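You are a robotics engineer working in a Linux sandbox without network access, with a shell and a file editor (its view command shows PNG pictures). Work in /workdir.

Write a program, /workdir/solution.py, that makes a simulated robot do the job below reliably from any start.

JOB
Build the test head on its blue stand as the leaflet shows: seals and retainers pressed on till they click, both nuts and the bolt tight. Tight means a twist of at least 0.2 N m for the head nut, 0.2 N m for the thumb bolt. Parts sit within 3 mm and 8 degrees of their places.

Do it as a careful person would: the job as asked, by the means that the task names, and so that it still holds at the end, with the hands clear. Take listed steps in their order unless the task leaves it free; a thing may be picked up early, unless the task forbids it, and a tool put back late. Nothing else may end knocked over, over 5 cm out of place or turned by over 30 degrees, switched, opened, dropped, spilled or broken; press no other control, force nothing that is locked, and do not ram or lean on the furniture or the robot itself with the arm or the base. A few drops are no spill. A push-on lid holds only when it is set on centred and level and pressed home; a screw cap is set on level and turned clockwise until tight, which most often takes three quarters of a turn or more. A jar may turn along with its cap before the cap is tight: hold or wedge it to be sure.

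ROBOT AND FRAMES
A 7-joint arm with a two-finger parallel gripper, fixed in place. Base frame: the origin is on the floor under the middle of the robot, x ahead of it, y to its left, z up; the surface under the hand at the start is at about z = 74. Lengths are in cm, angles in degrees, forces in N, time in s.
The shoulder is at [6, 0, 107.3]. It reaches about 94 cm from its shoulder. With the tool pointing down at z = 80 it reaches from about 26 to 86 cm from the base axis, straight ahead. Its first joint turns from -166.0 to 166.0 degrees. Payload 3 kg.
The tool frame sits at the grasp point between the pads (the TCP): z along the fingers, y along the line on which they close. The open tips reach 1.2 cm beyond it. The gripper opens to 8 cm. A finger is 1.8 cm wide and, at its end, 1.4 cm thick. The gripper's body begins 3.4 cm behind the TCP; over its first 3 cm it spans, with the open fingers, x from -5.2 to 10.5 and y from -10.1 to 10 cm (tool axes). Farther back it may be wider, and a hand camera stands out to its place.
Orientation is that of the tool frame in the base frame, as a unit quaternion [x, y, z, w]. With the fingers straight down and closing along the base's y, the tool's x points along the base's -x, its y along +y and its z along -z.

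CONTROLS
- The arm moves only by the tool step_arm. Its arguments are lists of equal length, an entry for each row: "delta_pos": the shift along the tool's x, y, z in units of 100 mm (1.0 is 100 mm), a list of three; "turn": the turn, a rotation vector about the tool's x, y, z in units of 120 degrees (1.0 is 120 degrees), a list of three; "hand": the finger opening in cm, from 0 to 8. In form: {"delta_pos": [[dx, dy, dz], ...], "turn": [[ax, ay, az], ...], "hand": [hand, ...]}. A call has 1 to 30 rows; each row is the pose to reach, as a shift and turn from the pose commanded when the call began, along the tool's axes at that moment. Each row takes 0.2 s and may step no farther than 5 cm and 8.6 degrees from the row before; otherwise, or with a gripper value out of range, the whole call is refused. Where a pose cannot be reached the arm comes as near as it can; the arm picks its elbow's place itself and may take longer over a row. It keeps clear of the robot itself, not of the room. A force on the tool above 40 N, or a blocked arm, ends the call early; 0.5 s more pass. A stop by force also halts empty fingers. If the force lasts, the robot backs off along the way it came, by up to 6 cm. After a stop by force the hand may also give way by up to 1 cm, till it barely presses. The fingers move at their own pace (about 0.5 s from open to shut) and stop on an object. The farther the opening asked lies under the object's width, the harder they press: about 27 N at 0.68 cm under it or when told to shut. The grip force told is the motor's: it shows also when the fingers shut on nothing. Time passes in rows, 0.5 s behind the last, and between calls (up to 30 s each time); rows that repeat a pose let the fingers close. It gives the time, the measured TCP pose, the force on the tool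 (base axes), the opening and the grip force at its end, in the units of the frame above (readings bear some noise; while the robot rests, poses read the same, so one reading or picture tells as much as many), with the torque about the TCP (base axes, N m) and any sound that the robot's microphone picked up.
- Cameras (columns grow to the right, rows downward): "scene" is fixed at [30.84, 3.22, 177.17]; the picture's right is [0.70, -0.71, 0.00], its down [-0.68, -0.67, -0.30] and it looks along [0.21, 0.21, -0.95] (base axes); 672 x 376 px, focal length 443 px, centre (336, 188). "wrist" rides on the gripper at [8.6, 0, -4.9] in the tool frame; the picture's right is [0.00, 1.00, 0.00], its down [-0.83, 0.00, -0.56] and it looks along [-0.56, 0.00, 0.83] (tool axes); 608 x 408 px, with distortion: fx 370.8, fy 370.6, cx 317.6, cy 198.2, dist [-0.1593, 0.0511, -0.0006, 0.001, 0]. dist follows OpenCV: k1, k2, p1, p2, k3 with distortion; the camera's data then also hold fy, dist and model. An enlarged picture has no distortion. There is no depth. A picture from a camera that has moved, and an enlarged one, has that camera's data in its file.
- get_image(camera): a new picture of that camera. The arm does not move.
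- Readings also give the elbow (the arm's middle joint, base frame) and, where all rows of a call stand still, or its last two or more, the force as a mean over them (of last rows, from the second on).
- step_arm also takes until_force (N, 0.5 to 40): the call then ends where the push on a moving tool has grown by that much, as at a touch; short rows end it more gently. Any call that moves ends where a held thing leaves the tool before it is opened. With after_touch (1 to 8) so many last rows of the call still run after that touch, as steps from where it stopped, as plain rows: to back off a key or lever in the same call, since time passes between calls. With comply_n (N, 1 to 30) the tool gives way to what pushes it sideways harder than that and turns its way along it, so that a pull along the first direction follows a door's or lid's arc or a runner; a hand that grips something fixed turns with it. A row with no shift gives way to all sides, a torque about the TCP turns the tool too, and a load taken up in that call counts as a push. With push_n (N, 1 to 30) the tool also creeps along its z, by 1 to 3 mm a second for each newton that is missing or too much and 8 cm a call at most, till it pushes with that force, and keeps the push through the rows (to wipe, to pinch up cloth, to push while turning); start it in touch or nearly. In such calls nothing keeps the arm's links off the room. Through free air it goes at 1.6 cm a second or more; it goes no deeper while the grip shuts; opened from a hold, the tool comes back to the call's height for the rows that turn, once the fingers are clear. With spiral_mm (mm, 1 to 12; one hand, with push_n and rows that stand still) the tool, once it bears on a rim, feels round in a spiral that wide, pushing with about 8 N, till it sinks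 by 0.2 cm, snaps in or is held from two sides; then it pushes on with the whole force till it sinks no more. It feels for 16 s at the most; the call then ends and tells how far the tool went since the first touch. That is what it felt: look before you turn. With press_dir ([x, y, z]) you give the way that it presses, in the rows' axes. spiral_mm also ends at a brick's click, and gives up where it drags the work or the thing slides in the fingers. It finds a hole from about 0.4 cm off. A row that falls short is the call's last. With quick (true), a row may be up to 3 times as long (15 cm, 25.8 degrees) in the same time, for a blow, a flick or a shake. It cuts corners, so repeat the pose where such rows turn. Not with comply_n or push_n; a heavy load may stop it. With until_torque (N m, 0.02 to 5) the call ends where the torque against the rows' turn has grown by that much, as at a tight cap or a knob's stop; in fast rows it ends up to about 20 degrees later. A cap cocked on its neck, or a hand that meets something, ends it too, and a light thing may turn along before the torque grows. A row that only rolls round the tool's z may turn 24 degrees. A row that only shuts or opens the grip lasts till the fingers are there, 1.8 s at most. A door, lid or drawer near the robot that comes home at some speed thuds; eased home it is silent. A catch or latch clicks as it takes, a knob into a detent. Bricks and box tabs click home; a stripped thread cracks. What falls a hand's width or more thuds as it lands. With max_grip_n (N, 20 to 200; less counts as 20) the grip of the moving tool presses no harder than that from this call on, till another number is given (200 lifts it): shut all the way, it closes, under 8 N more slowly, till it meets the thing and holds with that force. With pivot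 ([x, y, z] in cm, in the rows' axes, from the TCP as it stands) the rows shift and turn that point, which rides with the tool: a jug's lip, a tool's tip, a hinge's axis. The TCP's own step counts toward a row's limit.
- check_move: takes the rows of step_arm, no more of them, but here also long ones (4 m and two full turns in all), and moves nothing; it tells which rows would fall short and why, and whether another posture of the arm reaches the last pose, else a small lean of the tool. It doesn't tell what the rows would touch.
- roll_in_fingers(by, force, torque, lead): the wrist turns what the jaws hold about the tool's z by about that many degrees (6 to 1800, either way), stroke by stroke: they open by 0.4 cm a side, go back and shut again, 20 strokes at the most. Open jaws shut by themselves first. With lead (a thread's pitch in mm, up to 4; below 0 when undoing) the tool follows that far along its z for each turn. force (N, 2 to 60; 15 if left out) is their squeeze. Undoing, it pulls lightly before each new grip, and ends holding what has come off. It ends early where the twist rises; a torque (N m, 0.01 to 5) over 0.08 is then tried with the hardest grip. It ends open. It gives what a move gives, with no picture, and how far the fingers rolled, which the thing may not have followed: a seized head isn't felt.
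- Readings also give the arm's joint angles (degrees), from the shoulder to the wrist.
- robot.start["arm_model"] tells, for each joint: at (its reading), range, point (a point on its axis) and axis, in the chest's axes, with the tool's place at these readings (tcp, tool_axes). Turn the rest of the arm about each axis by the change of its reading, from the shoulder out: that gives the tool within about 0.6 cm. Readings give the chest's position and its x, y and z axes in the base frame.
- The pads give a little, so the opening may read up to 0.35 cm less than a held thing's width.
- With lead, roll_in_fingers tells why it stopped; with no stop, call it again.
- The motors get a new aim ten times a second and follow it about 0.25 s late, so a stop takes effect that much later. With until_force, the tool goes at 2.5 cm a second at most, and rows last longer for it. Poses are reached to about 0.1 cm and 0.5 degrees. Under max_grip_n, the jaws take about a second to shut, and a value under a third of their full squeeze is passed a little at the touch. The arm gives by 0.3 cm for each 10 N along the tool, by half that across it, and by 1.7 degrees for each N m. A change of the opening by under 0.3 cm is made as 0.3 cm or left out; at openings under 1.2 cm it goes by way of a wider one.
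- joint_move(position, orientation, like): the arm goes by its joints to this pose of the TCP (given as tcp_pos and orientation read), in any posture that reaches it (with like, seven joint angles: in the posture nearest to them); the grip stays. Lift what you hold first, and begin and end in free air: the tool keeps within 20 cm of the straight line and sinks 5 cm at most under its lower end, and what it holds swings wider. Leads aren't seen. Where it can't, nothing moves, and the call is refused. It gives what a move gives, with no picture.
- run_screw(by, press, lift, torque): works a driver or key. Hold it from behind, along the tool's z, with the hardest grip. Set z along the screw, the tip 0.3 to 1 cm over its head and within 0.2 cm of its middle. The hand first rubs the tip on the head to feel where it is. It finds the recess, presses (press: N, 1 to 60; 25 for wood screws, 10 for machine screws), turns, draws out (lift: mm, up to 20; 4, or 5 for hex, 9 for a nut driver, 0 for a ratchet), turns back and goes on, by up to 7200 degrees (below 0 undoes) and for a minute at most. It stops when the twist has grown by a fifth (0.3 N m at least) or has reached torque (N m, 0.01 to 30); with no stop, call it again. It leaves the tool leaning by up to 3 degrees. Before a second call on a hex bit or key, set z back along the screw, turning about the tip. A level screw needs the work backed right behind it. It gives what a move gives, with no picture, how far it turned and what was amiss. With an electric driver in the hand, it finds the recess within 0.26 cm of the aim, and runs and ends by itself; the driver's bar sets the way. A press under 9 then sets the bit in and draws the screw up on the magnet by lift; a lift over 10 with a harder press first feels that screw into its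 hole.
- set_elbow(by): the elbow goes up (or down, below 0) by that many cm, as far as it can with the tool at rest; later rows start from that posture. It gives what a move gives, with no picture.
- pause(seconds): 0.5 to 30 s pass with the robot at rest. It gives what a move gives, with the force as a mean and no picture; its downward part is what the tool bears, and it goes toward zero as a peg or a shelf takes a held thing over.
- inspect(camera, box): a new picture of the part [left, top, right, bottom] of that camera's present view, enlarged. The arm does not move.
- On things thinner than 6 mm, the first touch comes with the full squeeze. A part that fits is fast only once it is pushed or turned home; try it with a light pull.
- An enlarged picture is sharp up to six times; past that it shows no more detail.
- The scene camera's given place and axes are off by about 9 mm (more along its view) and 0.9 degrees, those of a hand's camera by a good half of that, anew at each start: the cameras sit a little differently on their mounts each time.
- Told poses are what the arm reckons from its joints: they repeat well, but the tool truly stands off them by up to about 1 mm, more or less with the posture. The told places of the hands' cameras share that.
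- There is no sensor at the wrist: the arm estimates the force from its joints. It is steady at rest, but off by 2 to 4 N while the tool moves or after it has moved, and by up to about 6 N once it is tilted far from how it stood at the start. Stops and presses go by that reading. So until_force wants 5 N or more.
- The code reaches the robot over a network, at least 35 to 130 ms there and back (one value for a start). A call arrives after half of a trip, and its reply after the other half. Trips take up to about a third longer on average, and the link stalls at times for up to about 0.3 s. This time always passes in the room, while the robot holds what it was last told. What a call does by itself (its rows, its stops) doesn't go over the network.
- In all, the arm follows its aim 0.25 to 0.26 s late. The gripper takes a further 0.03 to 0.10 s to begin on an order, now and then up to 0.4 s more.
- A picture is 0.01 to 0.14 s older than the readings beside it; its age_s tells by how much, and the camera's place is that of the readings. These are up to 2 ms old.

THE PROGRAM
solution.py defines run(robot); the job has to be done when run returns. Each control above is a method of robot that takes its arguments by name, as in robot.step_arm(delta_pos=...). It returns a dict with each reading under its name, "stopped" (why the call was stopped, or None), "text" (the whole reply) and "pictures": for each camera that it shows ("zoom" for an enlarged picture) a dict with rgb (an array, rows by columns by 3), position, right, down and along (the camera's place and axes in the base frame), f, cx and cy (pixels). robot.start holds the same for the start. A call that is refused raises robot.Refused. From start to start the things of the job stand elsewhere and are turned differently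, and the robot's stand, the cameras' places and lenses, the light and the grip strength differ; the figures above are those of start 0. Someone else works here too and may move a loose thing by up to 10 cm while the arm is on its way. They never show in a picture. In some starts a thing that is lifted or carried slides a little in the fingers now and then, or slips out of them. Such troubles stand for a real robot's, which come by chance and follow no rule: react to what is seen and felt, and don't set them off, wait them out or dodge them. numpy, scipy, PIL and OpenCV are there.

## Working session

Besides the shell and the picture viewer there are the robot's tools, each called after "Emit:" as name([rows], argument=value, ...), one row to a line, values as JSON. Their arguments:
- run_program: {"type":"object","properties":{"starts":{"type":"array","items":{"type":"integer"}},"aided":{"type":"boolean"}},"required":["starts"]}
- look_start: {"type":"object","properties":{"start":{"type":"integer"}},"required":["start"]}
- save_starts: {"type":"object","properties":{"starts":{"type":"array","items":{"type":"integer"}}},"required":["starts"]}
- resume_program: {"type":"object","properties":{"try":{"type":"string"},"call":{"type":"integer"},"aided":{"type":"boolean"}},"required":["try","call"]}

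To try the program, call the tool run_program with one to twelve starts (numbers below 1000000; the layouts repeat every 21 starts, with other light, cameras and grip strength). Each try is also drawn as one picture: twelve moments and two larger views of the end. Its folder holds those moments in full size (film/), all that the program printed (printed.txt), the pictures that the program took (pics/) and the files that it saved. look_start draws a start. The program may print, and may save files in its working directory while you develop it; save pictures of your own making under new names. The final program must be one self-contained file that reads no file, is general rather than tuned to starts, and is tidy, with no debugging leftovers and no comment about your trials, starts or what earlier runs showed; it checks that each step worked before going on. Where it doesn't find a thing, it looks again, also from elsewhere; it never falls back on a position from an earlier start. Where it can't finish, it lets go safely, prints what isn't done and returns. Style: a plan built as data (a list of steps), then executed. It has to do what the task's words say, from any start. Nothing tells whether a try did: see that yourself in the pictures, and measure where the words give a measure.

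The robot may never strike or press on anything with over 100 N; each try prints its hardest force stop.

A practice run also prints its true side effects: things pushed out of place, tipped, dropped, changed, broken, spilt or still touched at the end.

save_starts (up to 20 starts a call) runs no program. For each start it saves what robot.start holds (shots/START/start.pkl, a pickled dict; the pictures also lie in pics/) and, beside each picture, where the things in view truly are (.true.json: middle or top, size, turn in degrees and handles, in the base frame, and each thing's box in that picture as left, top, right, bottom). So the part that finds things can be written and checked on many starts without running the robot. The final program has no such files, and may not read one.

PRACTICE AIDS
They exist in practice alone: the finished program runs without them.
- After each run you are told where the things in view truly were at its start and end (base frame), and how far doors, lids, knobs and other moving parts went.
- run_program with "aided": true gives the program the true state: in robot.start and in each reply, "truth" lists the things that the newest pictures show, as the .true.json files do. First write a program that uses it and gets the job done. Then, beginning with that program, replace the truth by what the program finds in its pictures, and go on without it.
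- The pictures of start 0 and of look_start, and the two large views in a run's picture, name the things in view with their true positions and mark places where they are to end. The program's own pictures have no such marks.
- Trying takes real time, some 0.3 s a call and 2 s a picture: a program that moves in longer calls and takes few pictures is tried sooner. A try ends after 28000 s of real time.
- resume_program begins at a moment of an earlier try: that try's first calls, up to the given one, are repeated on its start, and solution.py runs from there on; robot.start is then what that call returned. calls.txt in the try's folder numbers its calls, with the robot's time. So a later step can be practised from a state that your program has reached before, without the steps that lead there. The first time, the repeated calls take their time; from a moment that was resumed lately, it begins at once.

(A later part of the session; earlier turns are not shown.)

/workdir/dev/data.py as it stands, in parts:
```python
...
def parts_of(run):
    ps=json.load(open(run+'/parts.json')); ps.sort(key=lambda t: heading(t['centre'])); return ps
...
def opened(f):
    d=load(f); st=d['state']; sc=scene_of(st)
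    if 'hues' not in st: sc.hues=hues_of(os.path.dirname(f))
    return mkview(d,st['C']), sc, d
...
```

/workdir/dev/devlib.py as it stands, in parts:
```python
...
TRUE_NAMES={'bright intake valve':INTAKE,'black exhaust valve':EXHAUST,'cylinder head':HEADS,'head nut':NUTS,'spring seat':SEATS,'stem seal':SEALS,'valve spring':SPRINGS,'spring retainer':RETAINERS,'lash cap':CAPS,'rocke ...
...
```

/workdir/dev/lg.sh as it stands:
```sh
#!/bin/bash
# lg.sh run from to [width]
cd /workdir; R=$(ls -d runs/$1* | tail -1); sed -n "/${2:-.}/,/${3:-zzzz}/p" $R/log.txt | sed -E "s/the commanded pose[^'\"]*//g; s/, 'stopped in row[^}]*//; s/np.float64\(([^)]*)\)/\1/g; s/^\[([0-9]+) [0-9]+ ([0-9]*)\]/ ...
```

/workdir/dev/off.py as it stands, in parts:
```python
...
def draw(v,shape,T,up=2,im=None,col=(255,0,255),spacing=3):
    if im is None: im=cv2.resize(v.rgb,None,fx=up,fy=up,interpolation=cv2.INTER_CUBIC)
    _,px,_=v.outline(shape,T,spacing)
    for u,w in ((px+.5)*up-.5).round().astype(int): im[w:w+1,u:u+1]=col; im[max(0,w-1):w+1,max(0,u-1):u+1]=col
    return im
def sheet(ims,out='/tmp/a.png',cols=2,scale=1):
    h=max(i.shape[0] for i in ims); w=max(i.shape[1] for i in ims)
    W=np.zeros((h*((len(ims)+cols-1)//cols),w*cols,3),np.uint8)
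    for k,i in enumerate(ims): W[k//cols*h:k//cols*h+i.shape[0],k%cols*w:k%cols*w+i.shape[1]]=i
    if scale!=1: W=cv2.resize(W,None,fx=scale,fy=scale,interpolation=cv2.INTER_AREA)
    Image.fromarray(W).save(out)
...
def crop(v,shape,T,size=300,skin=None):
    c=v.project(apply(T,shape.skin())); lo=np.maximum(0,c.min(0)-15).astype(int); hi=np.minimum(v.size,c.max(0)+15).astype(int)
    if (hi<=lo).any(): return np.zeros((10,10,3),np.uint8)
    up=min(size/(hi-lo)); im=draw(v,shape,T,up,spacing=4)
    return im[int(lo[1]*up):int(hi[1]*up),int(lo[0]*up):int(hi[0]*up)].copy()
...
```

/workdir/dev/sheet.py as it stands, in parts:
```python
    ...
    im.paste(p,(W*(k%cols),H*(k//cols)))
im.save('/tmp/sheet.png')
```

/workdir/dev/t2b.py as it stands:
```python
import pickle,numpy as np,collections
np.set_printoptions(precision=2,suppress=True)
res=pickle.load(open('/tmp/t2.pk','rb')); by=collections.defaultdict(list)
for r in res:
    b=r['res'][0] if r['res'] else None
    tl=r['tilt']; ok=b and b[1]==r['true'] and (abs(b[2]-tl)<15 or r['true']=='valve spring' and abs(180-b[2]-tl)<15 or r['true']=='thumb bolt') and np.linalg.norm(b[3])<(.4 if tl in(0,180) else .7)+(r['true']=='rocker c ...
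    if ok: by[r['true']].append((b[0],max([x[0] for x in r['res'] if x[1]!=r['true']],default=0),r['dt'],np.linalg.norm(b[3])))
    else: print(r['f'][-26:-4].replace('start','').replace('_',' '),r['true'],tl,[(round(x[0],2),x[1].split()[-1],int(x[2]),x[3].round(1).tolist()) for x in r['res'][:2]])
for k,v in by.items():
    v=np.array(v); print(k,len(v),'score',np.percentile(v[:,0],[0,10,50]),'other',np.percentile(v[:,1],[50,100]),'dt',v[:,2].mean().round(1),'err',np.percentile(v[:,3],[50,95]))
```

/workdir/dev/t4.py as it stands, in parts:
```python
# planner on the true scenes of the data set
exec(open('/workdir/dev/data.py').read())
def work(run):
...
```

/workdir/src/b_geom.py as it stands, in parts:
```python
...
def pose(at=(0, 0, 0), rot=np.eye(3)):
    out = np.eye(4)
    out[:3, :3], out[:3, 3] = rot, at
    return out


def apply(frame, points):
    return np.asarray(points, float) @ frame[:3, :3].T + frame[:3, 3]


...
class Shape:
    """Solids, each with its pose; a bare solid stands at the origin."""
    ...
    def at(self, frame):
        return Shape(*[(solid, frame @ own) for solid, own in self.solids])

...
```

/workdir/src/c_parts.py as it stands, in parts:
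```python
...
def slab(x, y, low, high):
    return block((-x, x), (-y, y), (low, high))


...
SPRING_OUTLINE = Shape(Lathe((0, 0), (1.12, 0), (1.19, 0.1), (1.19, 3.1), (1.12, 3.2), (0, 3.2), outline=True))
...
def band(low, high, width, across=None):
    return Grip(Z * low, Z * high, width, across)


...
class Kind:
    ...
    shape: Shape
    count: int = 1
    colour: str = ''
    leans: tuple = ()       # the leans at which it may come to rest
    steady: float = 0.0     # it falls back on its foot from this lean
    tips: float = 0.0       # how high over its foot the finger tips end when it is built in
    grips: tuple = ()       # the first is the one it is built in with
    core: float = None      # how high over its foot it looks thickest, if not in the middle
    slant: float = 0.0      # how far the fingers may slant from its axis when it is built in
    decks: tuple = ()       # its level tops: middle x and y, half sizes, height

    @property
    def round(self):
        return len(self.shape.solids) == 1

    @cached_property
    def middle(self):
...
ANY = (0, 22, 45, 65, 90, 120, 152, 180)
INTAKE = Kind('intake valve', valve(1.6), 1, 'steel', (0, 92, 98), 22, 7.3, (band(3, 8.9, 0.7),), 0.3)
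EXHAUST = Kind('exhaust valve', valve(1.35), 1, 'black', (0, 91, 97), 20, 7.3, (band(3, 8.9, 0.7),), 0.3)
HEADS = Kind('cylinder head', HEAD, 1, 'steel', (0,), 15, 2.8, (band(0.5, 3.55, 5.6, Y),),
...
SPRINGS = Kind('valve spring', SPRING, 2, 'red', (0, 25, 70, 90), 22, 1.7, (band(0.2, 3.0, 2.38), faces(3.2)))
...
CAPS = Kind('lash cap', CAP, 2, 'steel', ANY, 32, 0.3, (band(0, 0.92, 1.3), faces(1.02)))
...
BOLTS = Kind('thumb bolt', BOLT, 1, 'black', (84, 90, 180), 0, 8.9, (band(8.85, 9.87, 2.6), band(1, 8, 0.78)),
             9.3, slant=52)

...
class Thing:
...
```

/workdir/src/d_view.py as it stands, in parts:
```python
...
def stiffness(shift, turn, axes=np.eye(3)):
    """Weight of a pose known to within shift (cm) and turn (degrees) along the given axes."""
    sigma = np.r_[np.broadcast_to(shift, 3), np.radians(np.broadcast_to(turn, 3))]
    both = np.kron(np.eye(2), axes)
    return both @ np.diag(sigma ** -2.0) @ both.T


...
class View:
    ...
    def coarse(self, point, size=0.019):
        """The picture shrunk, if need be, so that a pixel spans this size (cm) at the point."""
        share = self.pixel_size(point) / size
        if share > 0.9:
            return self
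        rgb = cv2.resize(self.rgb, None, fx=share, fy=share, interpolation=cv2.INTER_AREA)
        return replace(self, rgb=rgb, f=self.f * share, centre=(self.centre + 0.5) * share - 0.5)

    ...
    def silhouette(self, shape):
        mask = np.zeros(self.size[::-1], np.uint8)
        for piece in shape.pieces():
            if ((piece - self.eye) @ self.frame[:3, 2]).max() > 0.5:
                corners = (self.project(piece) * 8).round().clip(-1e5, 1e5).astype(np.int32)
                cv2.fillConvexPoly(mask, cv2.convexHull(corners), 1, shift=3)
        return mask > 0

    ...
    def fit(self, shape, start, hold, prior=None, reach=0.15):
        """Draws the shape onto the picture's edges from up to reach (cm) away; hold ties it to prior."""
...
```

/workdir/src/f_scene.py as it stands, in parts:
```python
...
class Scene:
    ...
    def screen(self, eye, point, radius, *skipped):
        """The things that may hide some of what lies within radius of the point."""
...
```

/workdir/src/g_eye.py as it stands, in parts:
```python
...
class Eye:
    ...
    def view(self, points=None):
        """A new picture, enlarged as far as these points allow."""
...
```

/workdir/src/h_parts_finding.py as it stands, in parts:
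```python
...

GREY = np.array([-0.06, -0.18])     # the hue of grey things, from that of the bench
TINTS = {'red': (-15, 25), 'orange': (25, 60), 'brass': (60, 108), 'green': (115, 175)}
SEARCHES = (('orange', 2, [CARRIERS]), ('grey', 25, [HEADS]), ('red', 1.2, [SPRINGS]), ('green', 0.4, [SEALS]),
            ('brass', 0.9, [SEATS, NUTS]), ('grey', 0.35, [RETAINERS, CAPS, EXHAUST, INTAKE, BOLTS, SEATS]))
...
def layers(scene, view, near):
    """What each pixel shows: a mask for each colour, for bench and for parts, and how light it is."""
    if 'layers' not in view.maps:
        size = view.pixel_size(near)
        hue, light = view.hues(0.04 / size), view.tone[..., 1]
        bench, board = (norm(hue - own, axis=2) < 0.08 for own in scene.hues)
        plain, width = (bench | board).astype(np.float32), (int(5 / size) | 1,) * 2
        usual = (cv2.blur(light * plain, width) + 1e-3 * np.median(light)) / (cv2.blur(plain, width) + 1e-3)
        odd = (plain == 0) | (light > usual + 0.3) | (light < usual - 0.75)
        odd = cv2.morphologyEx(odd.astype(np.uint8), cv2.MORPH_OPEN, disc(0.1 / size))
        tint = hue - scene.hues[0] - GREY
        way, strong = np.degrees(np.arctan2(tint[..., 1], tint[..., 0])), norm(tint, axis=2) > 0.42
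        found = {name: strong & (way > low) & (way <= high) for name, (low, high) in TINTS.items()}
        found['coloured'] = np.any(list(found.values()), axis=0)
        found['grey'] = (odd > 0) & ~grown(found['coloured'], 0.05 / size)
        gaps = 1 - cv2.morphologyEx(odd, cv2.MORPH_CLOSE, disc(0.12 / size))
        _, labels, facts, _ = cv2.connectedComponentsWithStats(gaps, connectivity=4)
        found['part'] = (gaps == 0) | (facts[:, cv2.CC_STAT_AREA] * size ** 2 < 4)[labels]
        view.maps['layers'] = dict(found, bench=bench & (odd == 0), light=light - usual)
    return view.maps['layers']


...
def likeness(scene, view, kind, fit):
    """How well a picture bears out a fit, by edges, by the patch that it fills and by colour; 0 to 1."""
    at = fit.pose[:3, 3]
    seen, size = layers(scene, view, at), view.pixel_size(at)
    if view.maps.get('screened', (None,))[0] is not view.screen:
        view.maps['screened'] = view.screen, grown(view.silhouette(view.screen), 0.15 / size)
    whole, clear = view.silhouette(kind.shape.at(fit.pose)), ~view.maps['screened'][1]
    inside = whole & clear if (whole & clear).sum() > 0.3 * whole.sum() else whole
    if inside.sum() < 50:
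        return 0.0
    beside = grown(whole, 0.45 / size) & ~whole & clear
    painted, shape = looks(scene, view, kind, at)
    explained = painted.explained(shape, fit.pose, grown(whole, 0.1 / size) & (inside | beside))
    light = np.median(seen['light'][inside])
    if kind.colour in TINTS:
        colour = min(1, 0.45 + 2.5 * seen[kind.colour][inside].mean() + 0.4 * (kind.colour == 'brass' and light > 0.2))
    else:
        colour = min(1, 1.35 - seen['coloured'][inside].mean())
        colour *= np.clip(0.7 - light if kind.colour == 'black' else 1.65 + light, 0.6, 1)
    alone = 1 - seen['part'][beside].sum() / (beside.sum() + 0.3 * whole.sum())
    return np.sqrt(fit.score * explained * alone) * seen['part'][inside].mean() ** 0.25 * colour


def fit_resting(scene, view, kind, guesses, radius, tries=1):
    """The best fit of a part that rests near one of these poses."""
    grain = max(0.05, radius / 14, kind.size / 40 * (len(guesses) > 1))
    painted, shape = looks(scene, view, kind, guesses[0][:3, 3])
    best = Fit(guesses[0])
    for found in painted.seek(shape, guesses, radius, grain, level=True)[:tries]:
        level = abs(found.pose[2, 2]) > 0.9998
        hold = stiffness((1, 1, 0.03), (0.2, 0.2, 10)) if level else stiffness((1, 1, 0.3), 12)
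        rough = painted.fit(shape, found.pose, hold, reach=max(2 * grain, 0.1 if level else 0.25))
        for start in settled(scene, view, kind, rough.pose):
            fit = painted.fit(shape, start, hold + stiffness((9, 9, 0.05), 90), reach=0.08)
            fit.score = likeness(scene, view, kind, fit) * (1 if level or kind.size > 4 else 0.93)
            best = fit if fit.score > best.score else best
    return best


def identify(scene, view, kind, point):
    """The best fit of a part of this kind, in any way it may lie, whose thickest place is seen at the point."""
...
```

```bash
cd /workdir; cp -r src dev/src_031; python3 - <<'E'
import re
def sub(f,a,b,n=1):
    s=open(f).read(); assert s.count(a)>=1,(f,a); assert n!=1 or s.count(a)==1,(f,a,s.count(a)); open(f,'w').write(s.replace(a,b))
f='src/h_parts_finding.py'
sub(f,"""GREY = np.array([-0.06, -0.18])     # the hue of grey things, from that of the bench
""","""GREY = np.array([-0.06, -0.18])     # the hue of grey things, from that of the bench
SHADE = np.array([0.04, 0.04])      # how much warmer a surface may look in the shade
""")
sub(f,"""        bench, board = (norm(hue - own, axis=2) < 0.08 for own in scene.hues)
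""","""        bench, board = (np.minimum(norm(hue - own, axis=2), norm(hue - own - SHADE, axis=2)) < 0.07 for own in scene.hues)
""")
sub(f,"""dict(found, bench=bench & (odd == 0), light=light - usual)""","""dict(found, bench=bench & (odd == 0), board=board & (odd == 0), light=light - usual)""")
sub(f,"""    light = np.median(seen['light'][inside])
    if kind.colour in TINTS:
        colour = min(1, 0.45 + 2.5 * seen[kind.colour][inside].mean() + 0.4 * (kind.colour == 'brass' and light > 0.2))
    else:
        colour = min(1, 1.35 - seen['coloured'][inside].mean())
        colour *= np.clip(0.7 - light if kind.colour == 'black' else 1.65 + light, 0.6, 1)
    alone""","""    if kind.colour in TINTS:
        glaring = kind.colour == 'brass' and np.median(seen['light'][inside]) > 0.2
        colour = min(1, 0.45 + 2.5 * seen[kind.colour][inside].mean() + 0.4 * glaring)
    else:
        colour = min(1, 1.35 - seen['coloured'][inside].mean())
        thick = view.silhouette(Shape(slab(1.4, 1.4, -1, 1)).at(fit.pose @ pose(kind.thickest))) if kind.shank else whole
        for zone, name in ((inside & thick, kind.colour), (inside & ~thick, kind.shank)):
            if zone.sum() > 30:
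                light = np.median(seen['light'][zone])
                colour *= np.clip(0.6 - light if name == 'black' else 1.5 + light, 0.55, 1)
    alone""")
sub(f,"""            fit.score = likeness(scene, view, kind, fit) * (1 if level or kind.size > 4 else 0.93)
""","""            propped = abs(fit.pose[2, 2]) > 0.1     # neither level nor on its side, which is rare
            fit.score = likeness(scene, view, kind, fit) * (1 if level or kind.size > 4 else 0.82 if propped else 0.96)
""")
f='src/c_parts.py'
sub(f,"""    slant: float = 0.0 ""","""    shank: str = ''         # the colour of a long part away from where it is thickest
    slant: float = 0.0 """)
sub(f,"(band(3, 8.9, 0.7),), 0.3)\nEXH","(band(3, 8.9, 0.7),), 0.3, 'steel')\nEXH")
sub(f,"(band(3, 8.9, 0.7),), 0.3)\nHEADS","(band(3, 8.9, 0.7),), 0.3, 'black')\nHEADS")
sub(f,"9.3, slant=52)","9.3, 'steel', slant=52)")
E
(time OMP_NUM_THREADS=1 python3 dev/t2.py 0 16) 2>&1 | tail -4; python3 dev/t2b.py | sed 's/np.float64//g' | cut -c1-190
```

```text
real	5m27.855s
user	10m40.304s
sys	0m0.990s
29 21/050 hover03 valve spring 0 []
29 21/053 hover04 valve spring 0 []
29 21/056 hover05 spring seat 0 []
29 21/059 hover06 spring seat 0 []
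29 21/076 hover12 head nut 0 []
29 21/079 hover13 intake valve 0 [((0.55), 'cap', 0, [-0.4, 7.5, -4.0]), ((0.5), 'valve', 0, [0.1, -0.2, 0.0])]
29 21/081 close14 head nut 0 []
29 21/082 hover14 head nut 0 []
29 22/041 hover00 valve spring 0 []
29 22/047 hover02 spring retainer 0 []
29 22/055 hover05 spring seat 0 []
29 22/063 close08 rocker carrier 0 []
29 22/066 close09 head nut 0 []
29 22/067 hover09 head nut 0 []
29 22/070 hover10 exhaust valve 0 []
29 22/079 hover13 intake valve 0 [((0.56), 'cap', 179, [-1.5, 7.4, -4.0]), ((0.48), 'cap', 179, [-0.8, -0.7, -4.0])]
29 22/084 close15 head nut 0 []
29 22/085 hover15 head nut 0 []
29 23/043 close01 spring retainer 0 []
29 23/052 hover04 spring seat 0 []
29 23/057 close06 valve spring 90 [((0.58), 'spring', 93, [-0.1, -0.0, -1.1])]
29 23/061 hover07 spring seat 0 []
29 23/064 hover08 valve spring 0 []
29 23/067 hover09 spring retainer 0 []
29 23/072 close11 head nut 0 []
29 23/073 hover11 head nut 0 []
29 23/076 hover12 intake valve 0 [((0.48), 'cap', 179, [-0.8, -0.9, -4.0]), ((0.48), 'valve', 0, [0.1, -0.1, 0.0])]
29 23/084 close15 head nut 0 []
29 23/085 hover15 head nut 0 []
29 24/040 close00 valve spring 0 [((0.25), 'bolt', 179, [-0.1, -0.0, 3.4]), ((0.23), 'retainer', 179, [-0.1, 0.0, -1.1])]
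29 24/044 hover01 spring retainer 0 []
29 24/053 hover04 spring seat 0 []
29 24/056 hover05 spring seat 0 []
29 24/062 hover07 spring retainer 0 []
29 24/082 close14 head nut 0 []
29 24/083 hover14 head nut 0 []
29 24/088 close16 head nut 0 []
29 24/089 hover16 head nut 0 []
30 25/041 hover00 spring retainer 0 []
30 25/044 hover01 spring retainer 0 []
30 25/046 close02 stem seal 0 []
30 25/049 close03 lash cap 90 [((0.34), 'cap', 179, [-0.3, -0.1, -0.1]), ((0.19), 'valve', 116, [-2.9, 3.3, -1.5])]
30 25/052 close04 valve spring 0 []
30 25/055 hover05 spring seat 0 []
30 25/058 hover06 spring seat 0 []
30 25/064 hover08 valve spring 0 []
30 25/079 hover13 head nut 0 []
30 25/082 hover14 head nut 0 []
30 26/043 close01 thumb bolt 83 []
30 26/044 hover01 thumb bolt 83 []
30 26/058 hover06 spring seat 0 []
30 26/061 hover07 spring seat 0 []
30 26/064 hover08 valve spring 0 []
30 26/067 hover09 spring retainer 0 []
30 26/070 hover10 valve spring 0 []
30 26/073 hover11 spring retainer 0 []
30 26/075 close12 head nut 0 []
30 26/076 hover12 head nut 0 []
30 26/081 close14 head nut 0 []
30 26/082 hover14 head nut 0 []
30 27/050 hover03 spring seat 0 []
30 27/055 hover05 spring seat 0 []
30 27/074 close12 head nut 0 []
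30 27/075 hover12 head nut 0 []
30 27/077 close13 head nut 0 []
30 27/078 hover13 head nut 0 []
30 27/081 hover14 intake valve 0 [((0.58), 'cap', 179, [-1.8, 7.0, -4.0]), ((0.51), 'valve', 0, [-0.0, -0.1, 0.0])]
30 28/044 hover01 valve spring 0 []
30 28/050 hover03 spring seat 0 []
30 28/053 hover04 spring seat 0 []
30 28/056 hover05 spring retainer 0 []
30 28/059 hover06 spring retainer 0 []
30 28/064 close08 valve spring 0 [((0.2), 'bolt', 179, [0.2, -0.1, 3.4]), ((0.16), 'seat', 0, [0.2, 0.2, -1.3])]
30 28/073 close11 head nut 0 []
30 28/074 hover11 head nut 0 []
30 28/076 close12 head nut 0 []
30 28/077 hover12 head nut 0 []
30 28/083 hover14 intake valve 0 [((0.52), 'cap', 179, [-3.2, 5.8, -4.0]), ((0.5), 'valve', 0, [0.1, -0.0, -0.0])]
30 31/041 hover00 spring retainer 0 []
30 31/050 hover03 valve spring 0 []
30 31/053 hover04 spring retainer 0 []
30 31/056 hover05 spring seat 0 []
30 31/058 close06 valve spring 0 [((0.15), 'seat', 0, [1.0, 0.6, -1.3]), ((0.13), 'bolt', 179, [0.2, 0.2, 3.4])]
30 31/061 hover07 spring seat 0 []
30 31/072 close11 head nut 0 []
30 31/073 hover11 head nut 0 []
30 31/076 hover12 intake valve 0 [((0.54), 'cap', 179, [-2.5, 6.8, -4.0]), ((0.46), 'valve', 0, [-0.1, -0.0, -0.0])]
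30 31/081 close14 head nut 0 []
30 31/082 hover14 head nut 0 []
30 33/041 hover00 spring retainer 0 []
30 33/044 hover01 rocker carrier 0 []
30 33/047 hover02 valve spring 0 []
30 33/058 close06 spring seat 0 []
30 33/061 close07 spring seat 0 []
30 33/062 hover07 spring seat 0 []
30 33/070 close10 intake valve 0 [((0.74), 'cap', 0, [4.3, -4.3, -4.0]), ((0.56), 'valve', 0, [-0.0, -0.1, 0.0])]
30 33/071 hover10 intake valve 0 [((0.63), 'cap', 0, [-1.2, 6.9, -4.0]), ((0.56), 'valve', 0, [0.0, -0.1, 0.0])]
30 33/073 close11 valve spring 0 []
30 33/079 close13 head nut 0 []
30 33/080 hover13 head nut 0 []
30 33/082 close14 head nut 0 []
30 33/083 hover14 head nut 0 []
30 34/040 close00 thumb bolt 84 [((0.7), 'cap', 6, [-3.4, 1.6, -0.3]), ((0.52), 'bolt', 85, [-0.1, 0.0, -0.0])]
30 34/041 hover00 thumb bolt 84 [((0.73), 'cap', 0, [-3.5, 1.5, -0.4]), ((0.47), 'bolt', 84, [-0.1, -0.1, -0.1])]
30 34/050 hover03 rocker carrier 0 []
30 34/056 hover05 valve spring 0 []
30 34/059 hover06 spring retainer 0 []
30 34/062 hover07 spring seat 0 []
30 34/065 hover08 spring seat 0 []
30 34/071 hover10 intake valve 0 [((0.81), 'retainer', 0, [2.8, 4.7, -4.0]), ((0.54), 'valve', 0, [0.0, -0.0, -0.0])]
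30 34/073 close11 spring retainer 0 []
30 34/074 hover11 spring retainer 0 []
30 34/079 close13 head nut 0 []
30 34/080 hover13 head nut 0 []
30 34/088 close16 head nut 0 []
30 34/089 hover16 head nut 0 []
30 35/041 hover00 spring retainer 0 []
30 35/044 hover01 valve spring 0 []
30 35/054 close05 spring seat 0 []
30 35/058 hover06 spring seat 0 []
30 35/060 close07 valve spring 0 []
30 35/061 hover07 valve spring 0 []
30 35/066 close09 head nut 0 []
30 35/067 hover09 head nut 0 []
30 35/084 hover15 head nut 0 []
30 36/044 hover01 rocker carrier 0 []
30 36/053 hover04 spring retainer 0 []
30 36/059 hover06 spring seat 0 []
30 36/062 hover07 spring seat 0 []
30 36/079 close13 head nut 0 []
30 36/080 hover13 head nut 0 []
30 36/083 hover14 intake valve 0 [((0.53), 'cap', 179, [-2.1, 6.0, -4.0]), ((0.51), 'valve', 0, [0.1, -0.1, 0.0])]
30 36/088 close16 head nut 0 []
30 36/089 hover16 head nut 0 []
30 37/046 hover02 spring retainer 48 []
30 37/049 hover03 spring seat 0 []
30 37/052 hover04 spring retainer 0 []
30 37/055 hover05 spring seat 0 []
30 37/074 close12 head nut 0 []
30 37/075 hover12 head nut 0 []
30 37/078 hover13 intake valve 0 [((0.62), 'cap', 179, [-0.6, 6.8, -4.0]), ((0.55), 'valve', 0, [0.1, 0.0, -0.0])]
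30 37/080 close14 head nut 0 []
30 37/081 hover14 head nut 0 []
30 38/041 hover00 spring retainer 0 []
30 38/051 hover04 spring retainer 0 []
30 38/054 hover05 spring seat 0 []
30 38/057 hover06 spring seat 0 []
30 38/063 hover08 valve spring 0 []
30 38/069 hover10 intake valve 0 [((0.46), 'cap', 93, [-0.7, -0.9, -3.8]), ((0.44), 'valve', 0, [0.1, -0.2, 0.0])]
30 38/074 close12 head nut 0 []
30 38/075 hover12 head nut 0 []
30 38/083 close15 head nut 0 []
30 38/084 hover15 head nut 0 []
30 40/043 hover00 spring retainer 0 []
30 40/048 hover02 valve spring 90 []
30 40/054 hover04 spring seat 0 []
30 40/059 hover06 spring seat 0 []
30 40/073 hover11 intake valve 0 [((0.59), 'cap', 179, [0.0, 7.1, -4.0]), ((0.58), 'valve', 0, [-0.0, -0.0, 0.0])]
30 40/075 close12 head nut 0 []
30 40/076 hover12 head nut 0 []
30 40/078 close13 head nut 0 []
30 40/079 hover13 head nut 0 []
stem seal 61 score [0.61 0.75 0.84] other [0. 0.] dt 0.5 err [0.12 0.23]
spring retainer 35 score [0.55 0.62 0.83] other [0.42 0.59] dt 2.7 err [0.13 0.2 ]
valve spring 38 score [0.35 0.52 0.67] other [0. 0.] dt 0.3 err [0.16 0.3 ]
spring seat 32 score [0.72 0.76 0.79] other [0.64 0.68] dt 2.8 err [0.11 0.22]
lash cap 60 score [0.52 0.69 0.74] other [0.16 0.49] dt 2.5 err [0.11 0.25]
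rocker carrier 26 score [0.24 0.37 0.6 ] other [0. 0.] dt 1.9 err [0.16 0.39]
exhaust valve 31 score [0.48 0.58 0.63] other [0.47 0.56] dt 2.4 err [0.09 0.24]
head nut 4 score [0.83 0.84 0.84] other [0.46 0.47] dt 0.9 err [0.16 0.22]
intake valve 17 score [0.48 0.5  0.54] other [0.36 0.52] dt 2.4 err [0.1  0.24]
cylinder head 30 score [0.52 0.58 0.68] other [0. 0.] dt 0.3 err [0.1  0.24]
thumb bolt 4 score [0.44 0.46 0.52] other [0.38 0.42] dt 3.2 err [0.12 0.15]
```

```bash
cd /workdir; cat > /tmp/a.py <<'E'
exec(open('/workdir/dev/data.py').read())
ims=[]
for f,kind in (('030_start25/049_close03',CAPS),('030_start25/050_hover03',CAPS),('029_start23/057_close06',SPRINGS)):
    f='runs/'+f+'.png'; v,sc,d=opened(f); t=parts_of(os.path.dirname(f))[int(f[-6:-4])]; c=np.array(t['centre']); print(t); v=v.coarse(c)
    v.screen=v.hand+sc.screen(v.eye,c,3); L=layers(sc,v,c)
    for lean in (90,180,0):
        fit=identify(sc,v,replace(kind,leans=(lean,)) if kind is CAPS else kind,c); th=Thing(kind,fit.pose)
        e=v.fit(kind.shape,fit.pose,stiffness(.01,.1),reach=.05).score
        print(lean,'%.2f edges %.2f'%(fit.score,e),th.lean,th.middle-c)
        if lean==90: ims.append(draw(v,kind.shape,fit.pose,1,spacing=5))
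    b=v.rgb.copy(); b[L['part']]=b[L['part']]//2+np.array([100,0,0],np.uint8); ims.append(b)
sheet([cv2.resize(i,(456,306)) for i in ims],'/tmp/sheet.png',2)
E
python3 /tmp/a.py
```

```text
{'name': 'lash cap', 'centre': [82.4, 7.7, 74.6], 'size': [1.3, 1.3, 1.0], 'yaw': 44.0, 'tilt': 90, 'foot_top_z': [73.8, 75.4]}
90 0.39 edges 0.34 89.7759332207517 [-0.17  0.04  0.05]
180 0.36 edges 0.25 179.97615880473407 [-0.18 -0.04 -0.09]
0 0.27 edges 0.29 0.06735253884648626 [-0.52 -0.2  -0.08]
{'name': 'lash cap', 'centre': [82.4, 7.7, 74.6], 'size': [1.3, 1.3, 1.0], 'yaw': 44.0, 'tilt': 90, 'foot_top_z': [73.8, 75.4]}
90 0.51 edges 0.53 90.25952350183192 [-0.11 -0.08  0.09]
180 0.30 edges 0.23 179.9693273478192 [-0.27 -0.23 -0.08]
0 0.33 edges 0.30 0.040788560382283894 [-0.17 -0.08 -0.08]
{'name': 'valve spring', 'centre': [55.0, 7.1, 75.2], 'size': [2.4, 2.3, 3.2], 'yaw': 51.0, 'tilt': 90, 'foot_top_z': [73.5, 76.8]}
90 0.47 edges 0.30 80.06653276372177 [-0.11 -0.04 -1.  ]
180 0.47 edges 0.30 80.06653276372177 [-0.11 -0.04 -1.  ]
0 0.47 edges 0.30 80.06653276372177 [-0.11 -0.04 -1.  ]
```

View /tmp/sheet.png

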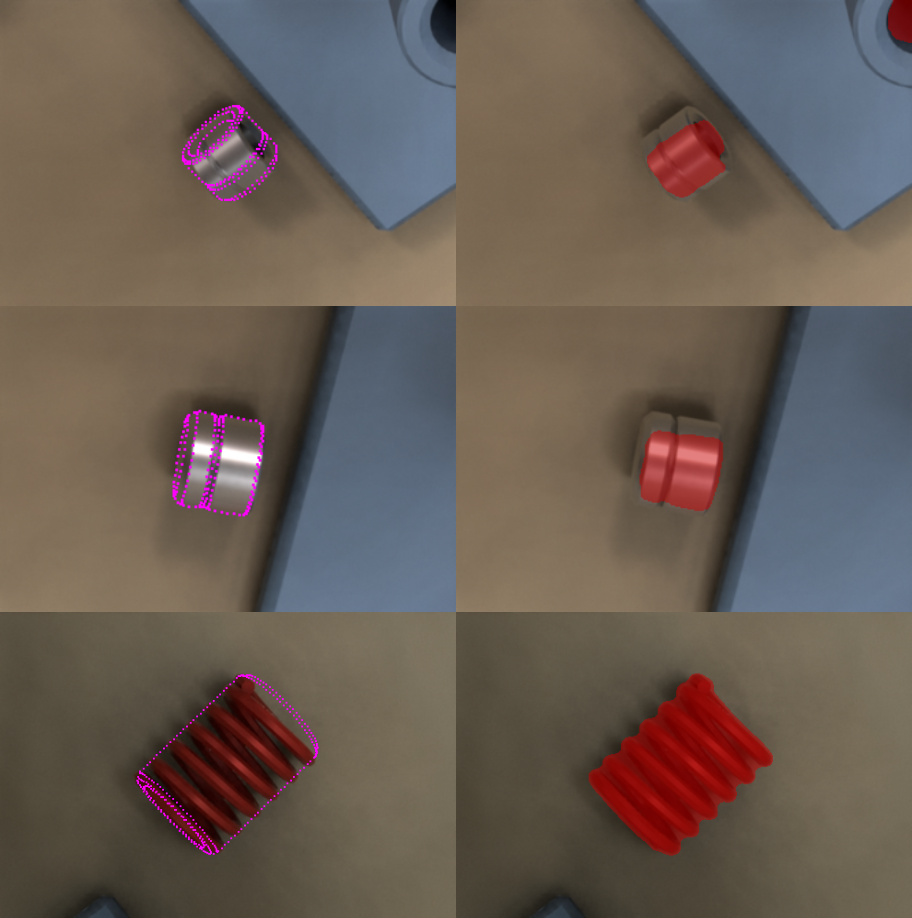

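```bash
cd /workdir; dev/lg.sh 031_start11 "put intake valve spring 0" "put intake lash cap 0" 150 | grep -v -E "drift|SAVED" | head -70; dev/lg.sh 031_start9 "put exhaust valve 0" "put cylinder head 0" 150 | grep -v -E "tell|SAVED"
```

```text
343 120 ===== put intake valve spring 0
345 121 measure valve spring .89 [.08 -.05 -.03] lean 1 | err [-. .02 .01] t0
348 123 measure valve spring .85 [-. -. -.04] lean 2 | err [-.02 .01 -.03] t0
350 123 at grasp [.02 .04 .02] [.4 -.2 .6] tilt 0 None
351 123 gripped valve spring 2.27 [.4 . .6]
354 124 held valve spring .69 .67 .67 [-.27 -. .22] [.58 -2.26 .01] | err [.01 .23 -.23] t2
356 124 >> step_arm {'stopped': 'row 17: FORCE'}
356 124 down [-.06 .05 1.26] [-.7 -.2 2.3]
358 125 held valve spring .70 .70 .70 [-.03 -.04 .03] [.09 -1.7 .07] | err [.09 .33 -.22] t4
360 125 >> step_arm {'stopped': 'row 18: FORCE'}
360 125 down [-.05 .05 1.28] [.3 .2 1.1]
361 125 >> step_arm {'stopped': 'row 5: it sank and bears again, or is held from two sides', 'the tool went since the first touch': [.26, .26, -1.44]}
361 125 felt [-.07 .43 -.19] [1.1 .2 1.7]
366 126 on axis valve spring .76 .74 [.06 .05 .01] lean .9 | err [.03 -.01 -.06] t0
367 126 ===== put exhaust valve spring 0
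369 127 measure valve spring .64 [-.01 -.03 .04] lean 1 | err [-.08 -.04 .06] t0
372 129 measure valve spring .68 [-. -.03 .] lean 1 | err [-.08 -.07 .06] t0
374 129 at grasp [-.04 -.01 -.08] [.2 -.5 1.2] tilt 0 None
375 129 gripped valve spring 2.35 [.3 -.4 1.2]
378 130 held valve spring .63 .61 .62 [-.13 .01 .13] [-.34 -1.42 -.03] | err [.05 .03 -.11] t1
380 130 down [.02 .02 -.01] [.9 -.8 3.2]
384 131 on axis valve spring .68 .72 [-.03 -.04 -.09] lean 1.6 | err [.03 -.01 -.13] t0
385 131 ===== put intake spring retainer 0
387 132 measure spring retainer .71 [.08 -.01 -.] lean 0 | err [.07 .08 .02] t0
390 134 measure spring retainer .62 [-.02 -.02 .01] lean 0 | err [.04 .06 .03] t0
392 134 at grasp [.08 .08 .05] [.7 1.2 1.2] tilt 0 None
393 134 gripped spring retainer .0 [.4 -.1 1.]
394 134 TROUBLE the fingers did not close on the spring retainer as meant
396 134 ===== put intake spring retainer 1
399 135 measure spring retainer .61 [.06 -.07 .] lean 0 | err [.01 -.05 .01] t0
402 137 measure spring retainer .58 [-. -.04 -.] lean 0 | err [.01 -.09 .01] t0
404 137 at grasp [-.01 -.03 .] [.5 .3 .9] tilt 0 None
405 137 gripped spring retainer 2.3 [1.1 -.2 .1]
408 138 held spring retainer .71 .71 .71 [-.09 -.03 .04] [-.21 -1.33 -.] | err [.13 .09 -.05] t0
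410 138 down [.02 -. .12] [1.1 .6 4.3]
413 139 on axis spring retainer .58 .79 [.01 .05 .16] lean .6 | err [.04 -.02 -.02] t0
414 139 ===== press intake spring retainer 0
420 140 >> step_arm {'stopped': 'row 7: FORCE'}
421 140 push 14 .02 [-2.7 -3.9 13.7]
422 140 >> step_arm {'heard': 'snap'}
422 140 push 24 -.06 [-6. -6.6 24.]
426 140 ===== put exhaust spring retainer 0
428 141 measure spring retainer .44 [.28 2.18 2.42] lean 120 | err [-1.68 10.64 1.69] t0
430 143 tell [49.89 21.42] seat .31/0 nut .27/62
432 145 tell [49.7 21.43] retainer .65/0 cap .25/115 valve .28/0 valve .24/100 bolt .40/180 seat .31/0
434 146 measure spring retainer .40 [-.62 .46 -.09] lean 128 | err [-2.28 11.13 1.55] t0
436 146 at grasp [.01 .02 .03] [.2 . 2.1] tilt 6 36
437 146 gripped spring retainer .0 [.1 -.1 1.9]
438 146 TROUBLE the fingers did not close on the spring retainer as meant
440 146 ===== put exhaust spring retainer 1
442 147 measure spring retainer .76 [.01 .01 .] lean 0 | err [.04 -.03 .01] t0
445 149 measure spring retainer .59 [. -.03 -.] lean 0 | err [.04 -.06 .01] t0
447 149 at grasp [.01 .05 .] [. .2 1.1] tilt 0 None
448 149 gripped spring retainer 2.3 [.1 .2 1.1]
451 150 held spring retainer .75 .75 .75 [-.1 -.03 .06] [-.06 -.79 .] | err [.1 -.01 -.02] t0
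453 150 down [.01 .04 .04] [1.9 -.7 1.8]
456 151 on axis spring retainer .52 .73 [.01 .01 .05] lean .3 | err [.05 -.01 -.02] t0
457 151 ===== press exhaust spring retainer 0
462 152 >> step_arm {'stopped': 'row 7: FORCE'}
463 152 >> step_arm {'heard': 'snap'}
463 152 push 14 -.06 [-2.5 -4. 13.9]
467 152 ===== put intake lash cap 0
143 112 ===== put exhaust valve 0
145 113 measure exhaust valve .45 [-. .08 -.02] lean 0 | err [.13 .04 -.] t0
148 115 measure exhaust valve .41 [.01 .03 .01] lean 0 | err [.14 .06 .] t0
150 115 at grasp [.04 -.08 .03] [.2 . .8] tilt 0 None
151 115 gripped exhaust valve .59 [.1 -.1 .9]
154 116 held exhaust valve .78 .78 .72 [-.11 .11 .06] [.19 -.28 -.02] | err [.08 .15 -.] t0
154 116 drift .76 [.01 .01 -.04]
156 116 down [-.03 .15 .28] [.3 -.6 9.]
158 117 held exhaust valve .35 .67 .75 [-.22 .26 .01] [.36 .56 -.02] | err [-.02 .42 -.04] t2
158 117 drift .73 [-.01 -. -.01]
160 117 down [-.09 .04 .25] [-.8 . 9.4]
162 118 held exhaust valve .34 .68 .74 [-.35 .42 -.03] [-.32 .33 .32] | err [-.26 .96 .03] t1
162 118 drift .73 [.01 .03 .01]
164 118 down [-.07 .13 .26] [-.8 -1.4 9.1]
165 118 TROUBLE the exhaust valve does not go down
170 118 set down exhaust valve [-4.99 65.01 78.51] lean 0 [.2 .1 -.2]
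173 118 ===== put exhaust valve 1
175 119 drift .71 [. .04 -.03]
175 119 on axis exhaust valve .21 .37 [.01 -.07 .12] lean 1.6 | err [32.03 -18.15 3.39] t0
177 120 drift .72 [-.04 .03 -.01]
177 120 on axis exhaust valve .19 .35 [.09 -.09 .32] lean 1.3 | err [32.1 -18.35 3.61] t0
179 121 drift .61 [-.02 -.02 -.03]
179 121 on axis exhaust valve .08 .18 [.02 .02 -.45] lean 1.9 | err [31.95 -18.39 2.82] t0
182 122 measure exhaust valve .43 [.92 -.75 .01] lean 0 | err [.12 .03 .01] t0
200 139 measure exhaust valve .38 [-.02 .01 -.01] lean 0 | err [.1 .04 .] t0
202 139 at grasp [-.03 -.02 -.04] [1. 2. 1.1] tilt 0 None
203 139 gripped exhaust valve .59 [.8 1.8 1.1]
206 140 held exhaust valve .81 .80 .61 [-.13 -.02 .06] [-.27 .19 .] | err [.12 .13 -.07] t0
206 140 drift .77 [-.01 .03 -.01]
208 140 down [-.1 -.05 -.03] [.6 .4 2.6]
211 141 drift .73 [.01 .02 -.03]
211 141 on axis exhaust valve .33 .75 [-.03 -. -.27] lean 1.4 | err [.19 .17 -.29] t0
213 142 drift .70 [-. .01 -.03]
213 142 on axis exhaust valve .35 .65 [-.04 .04 .32] lean 1.8 | err [.07 -.02 .29] t0
215 143 drift .72 [-.04 .04 -.03]
215 143 on axis exhaust valve .36 .77 [.03 -.04 -.17] lean .9 | err [.03 .07 -.2] t0
216 143 ===== put cylinder head 0
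```

```bash
cd /workdir; cat > /tmp/a.py <<'E'
exec(open('/workdir/dev/data.py').read())
ims=[]
for R,n,kind in (('031_start9',116,EXHAUST),('031_start9',117,EXHAUST),('031_start9',118,EXHAUST),('031_start11',124,SPRINGS),('031_start11',125,SPRINGS),('031_start11',130,SPRINGS)):
    f=glob.glob(f'runs/{R}/{n:03d}_*.png')[0]; v,sc,d=opened(f); held=d['state']['held'][1]; T=v.tool@held; v=v.coarse(T[:3,3])
    t=min([t for t in d['truth'] if TRUE_NAMES.get(t['name']) is kind],key=lambda t:norm(T[:3,3]-t['centre'])); print(n,t, 'truth in tool',apply(inv(v.tool),t['centre']),'model',apply(held,kind.middle), d['gap'])
    v.rgb=np.clip(v.rgb*1.5,0,255).astype(np.uint8)
    ims.append(crop(v,SPRING_OUTLINE if kind is SPRINGS else kind.shape,T,440))
sheet(ims,'/tmp/sheet.png',3)
E
python3 /tmp/a.py
```

```text
116 {'name': 'black exhaust valve', 'centre': [27.8, 45.9, 83.1], 'size': [2.7, 2.7, 9.0], 'yaw': -180.0, 'tilt': 0, 'foot_top_z': [78.6, 87.6]} truth in tool [-0.06  0.11  4.08] model [-0.1  -0.    4.03] 0.59
117 {'name': 'black exhaust valve', 'centre': [27.8, 45.7, 82.8], 'size': [2.7, 2.7, 9.0], 'yaw': 180.0, 'tilt': 2, 'foot_top_z': [78.3, 87.4]} truth in tool [-0.03  0.13  4.06] model [-0.23  0.09  4.08] 0.59
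118 {'name': 'black exhaust valve', 'centre': [27.9, 45.4, 82.8], 'size': [2.7, 2.7, 9.0], 'yaw': 179.0, 'tilt': 1, 'foot_top_z': [78.3, 87.4]} truth in tool [0.04 0.13 4.09] model [-0.41  0.33  4.1 ] 0.59
124 {'name': 'valve spring', 'centre': [46.0, 41.8, 92.1], 'size': [2.4, 2.3, 3.2], 'yaw': 1.0, 'tilt': 2, 'foot_top_z': [90.5, 93.8]} truth in tool [-0.09 -0.08  1.32] model [-0.   -0.    1.33] 2.27
125 {'name': 'valve spring', 'centre': [45.9, 41.5, 92.2], 'size': [2.4, 2.3, 3.2], 'yaw': 2.0, 'tilt': 4, 'foot_top_z': [90.5, 93.9]} truth in tool [-0.04 -0.07  1.36] model [-0.32 -0.02  1.54] 2.27
130 {'name': 'valve spring', 'centre': [49.0, 38.7, 92.0], 'size': [2.4, 2.3, 3.2], 'yaw': 159.0, 'tilt': 1, 'foot_top_z': [90.4, 93.6]} truth in tool [-0.15 -0.01  1.27] model [-0.05 -0.    1.25] 2.35
```

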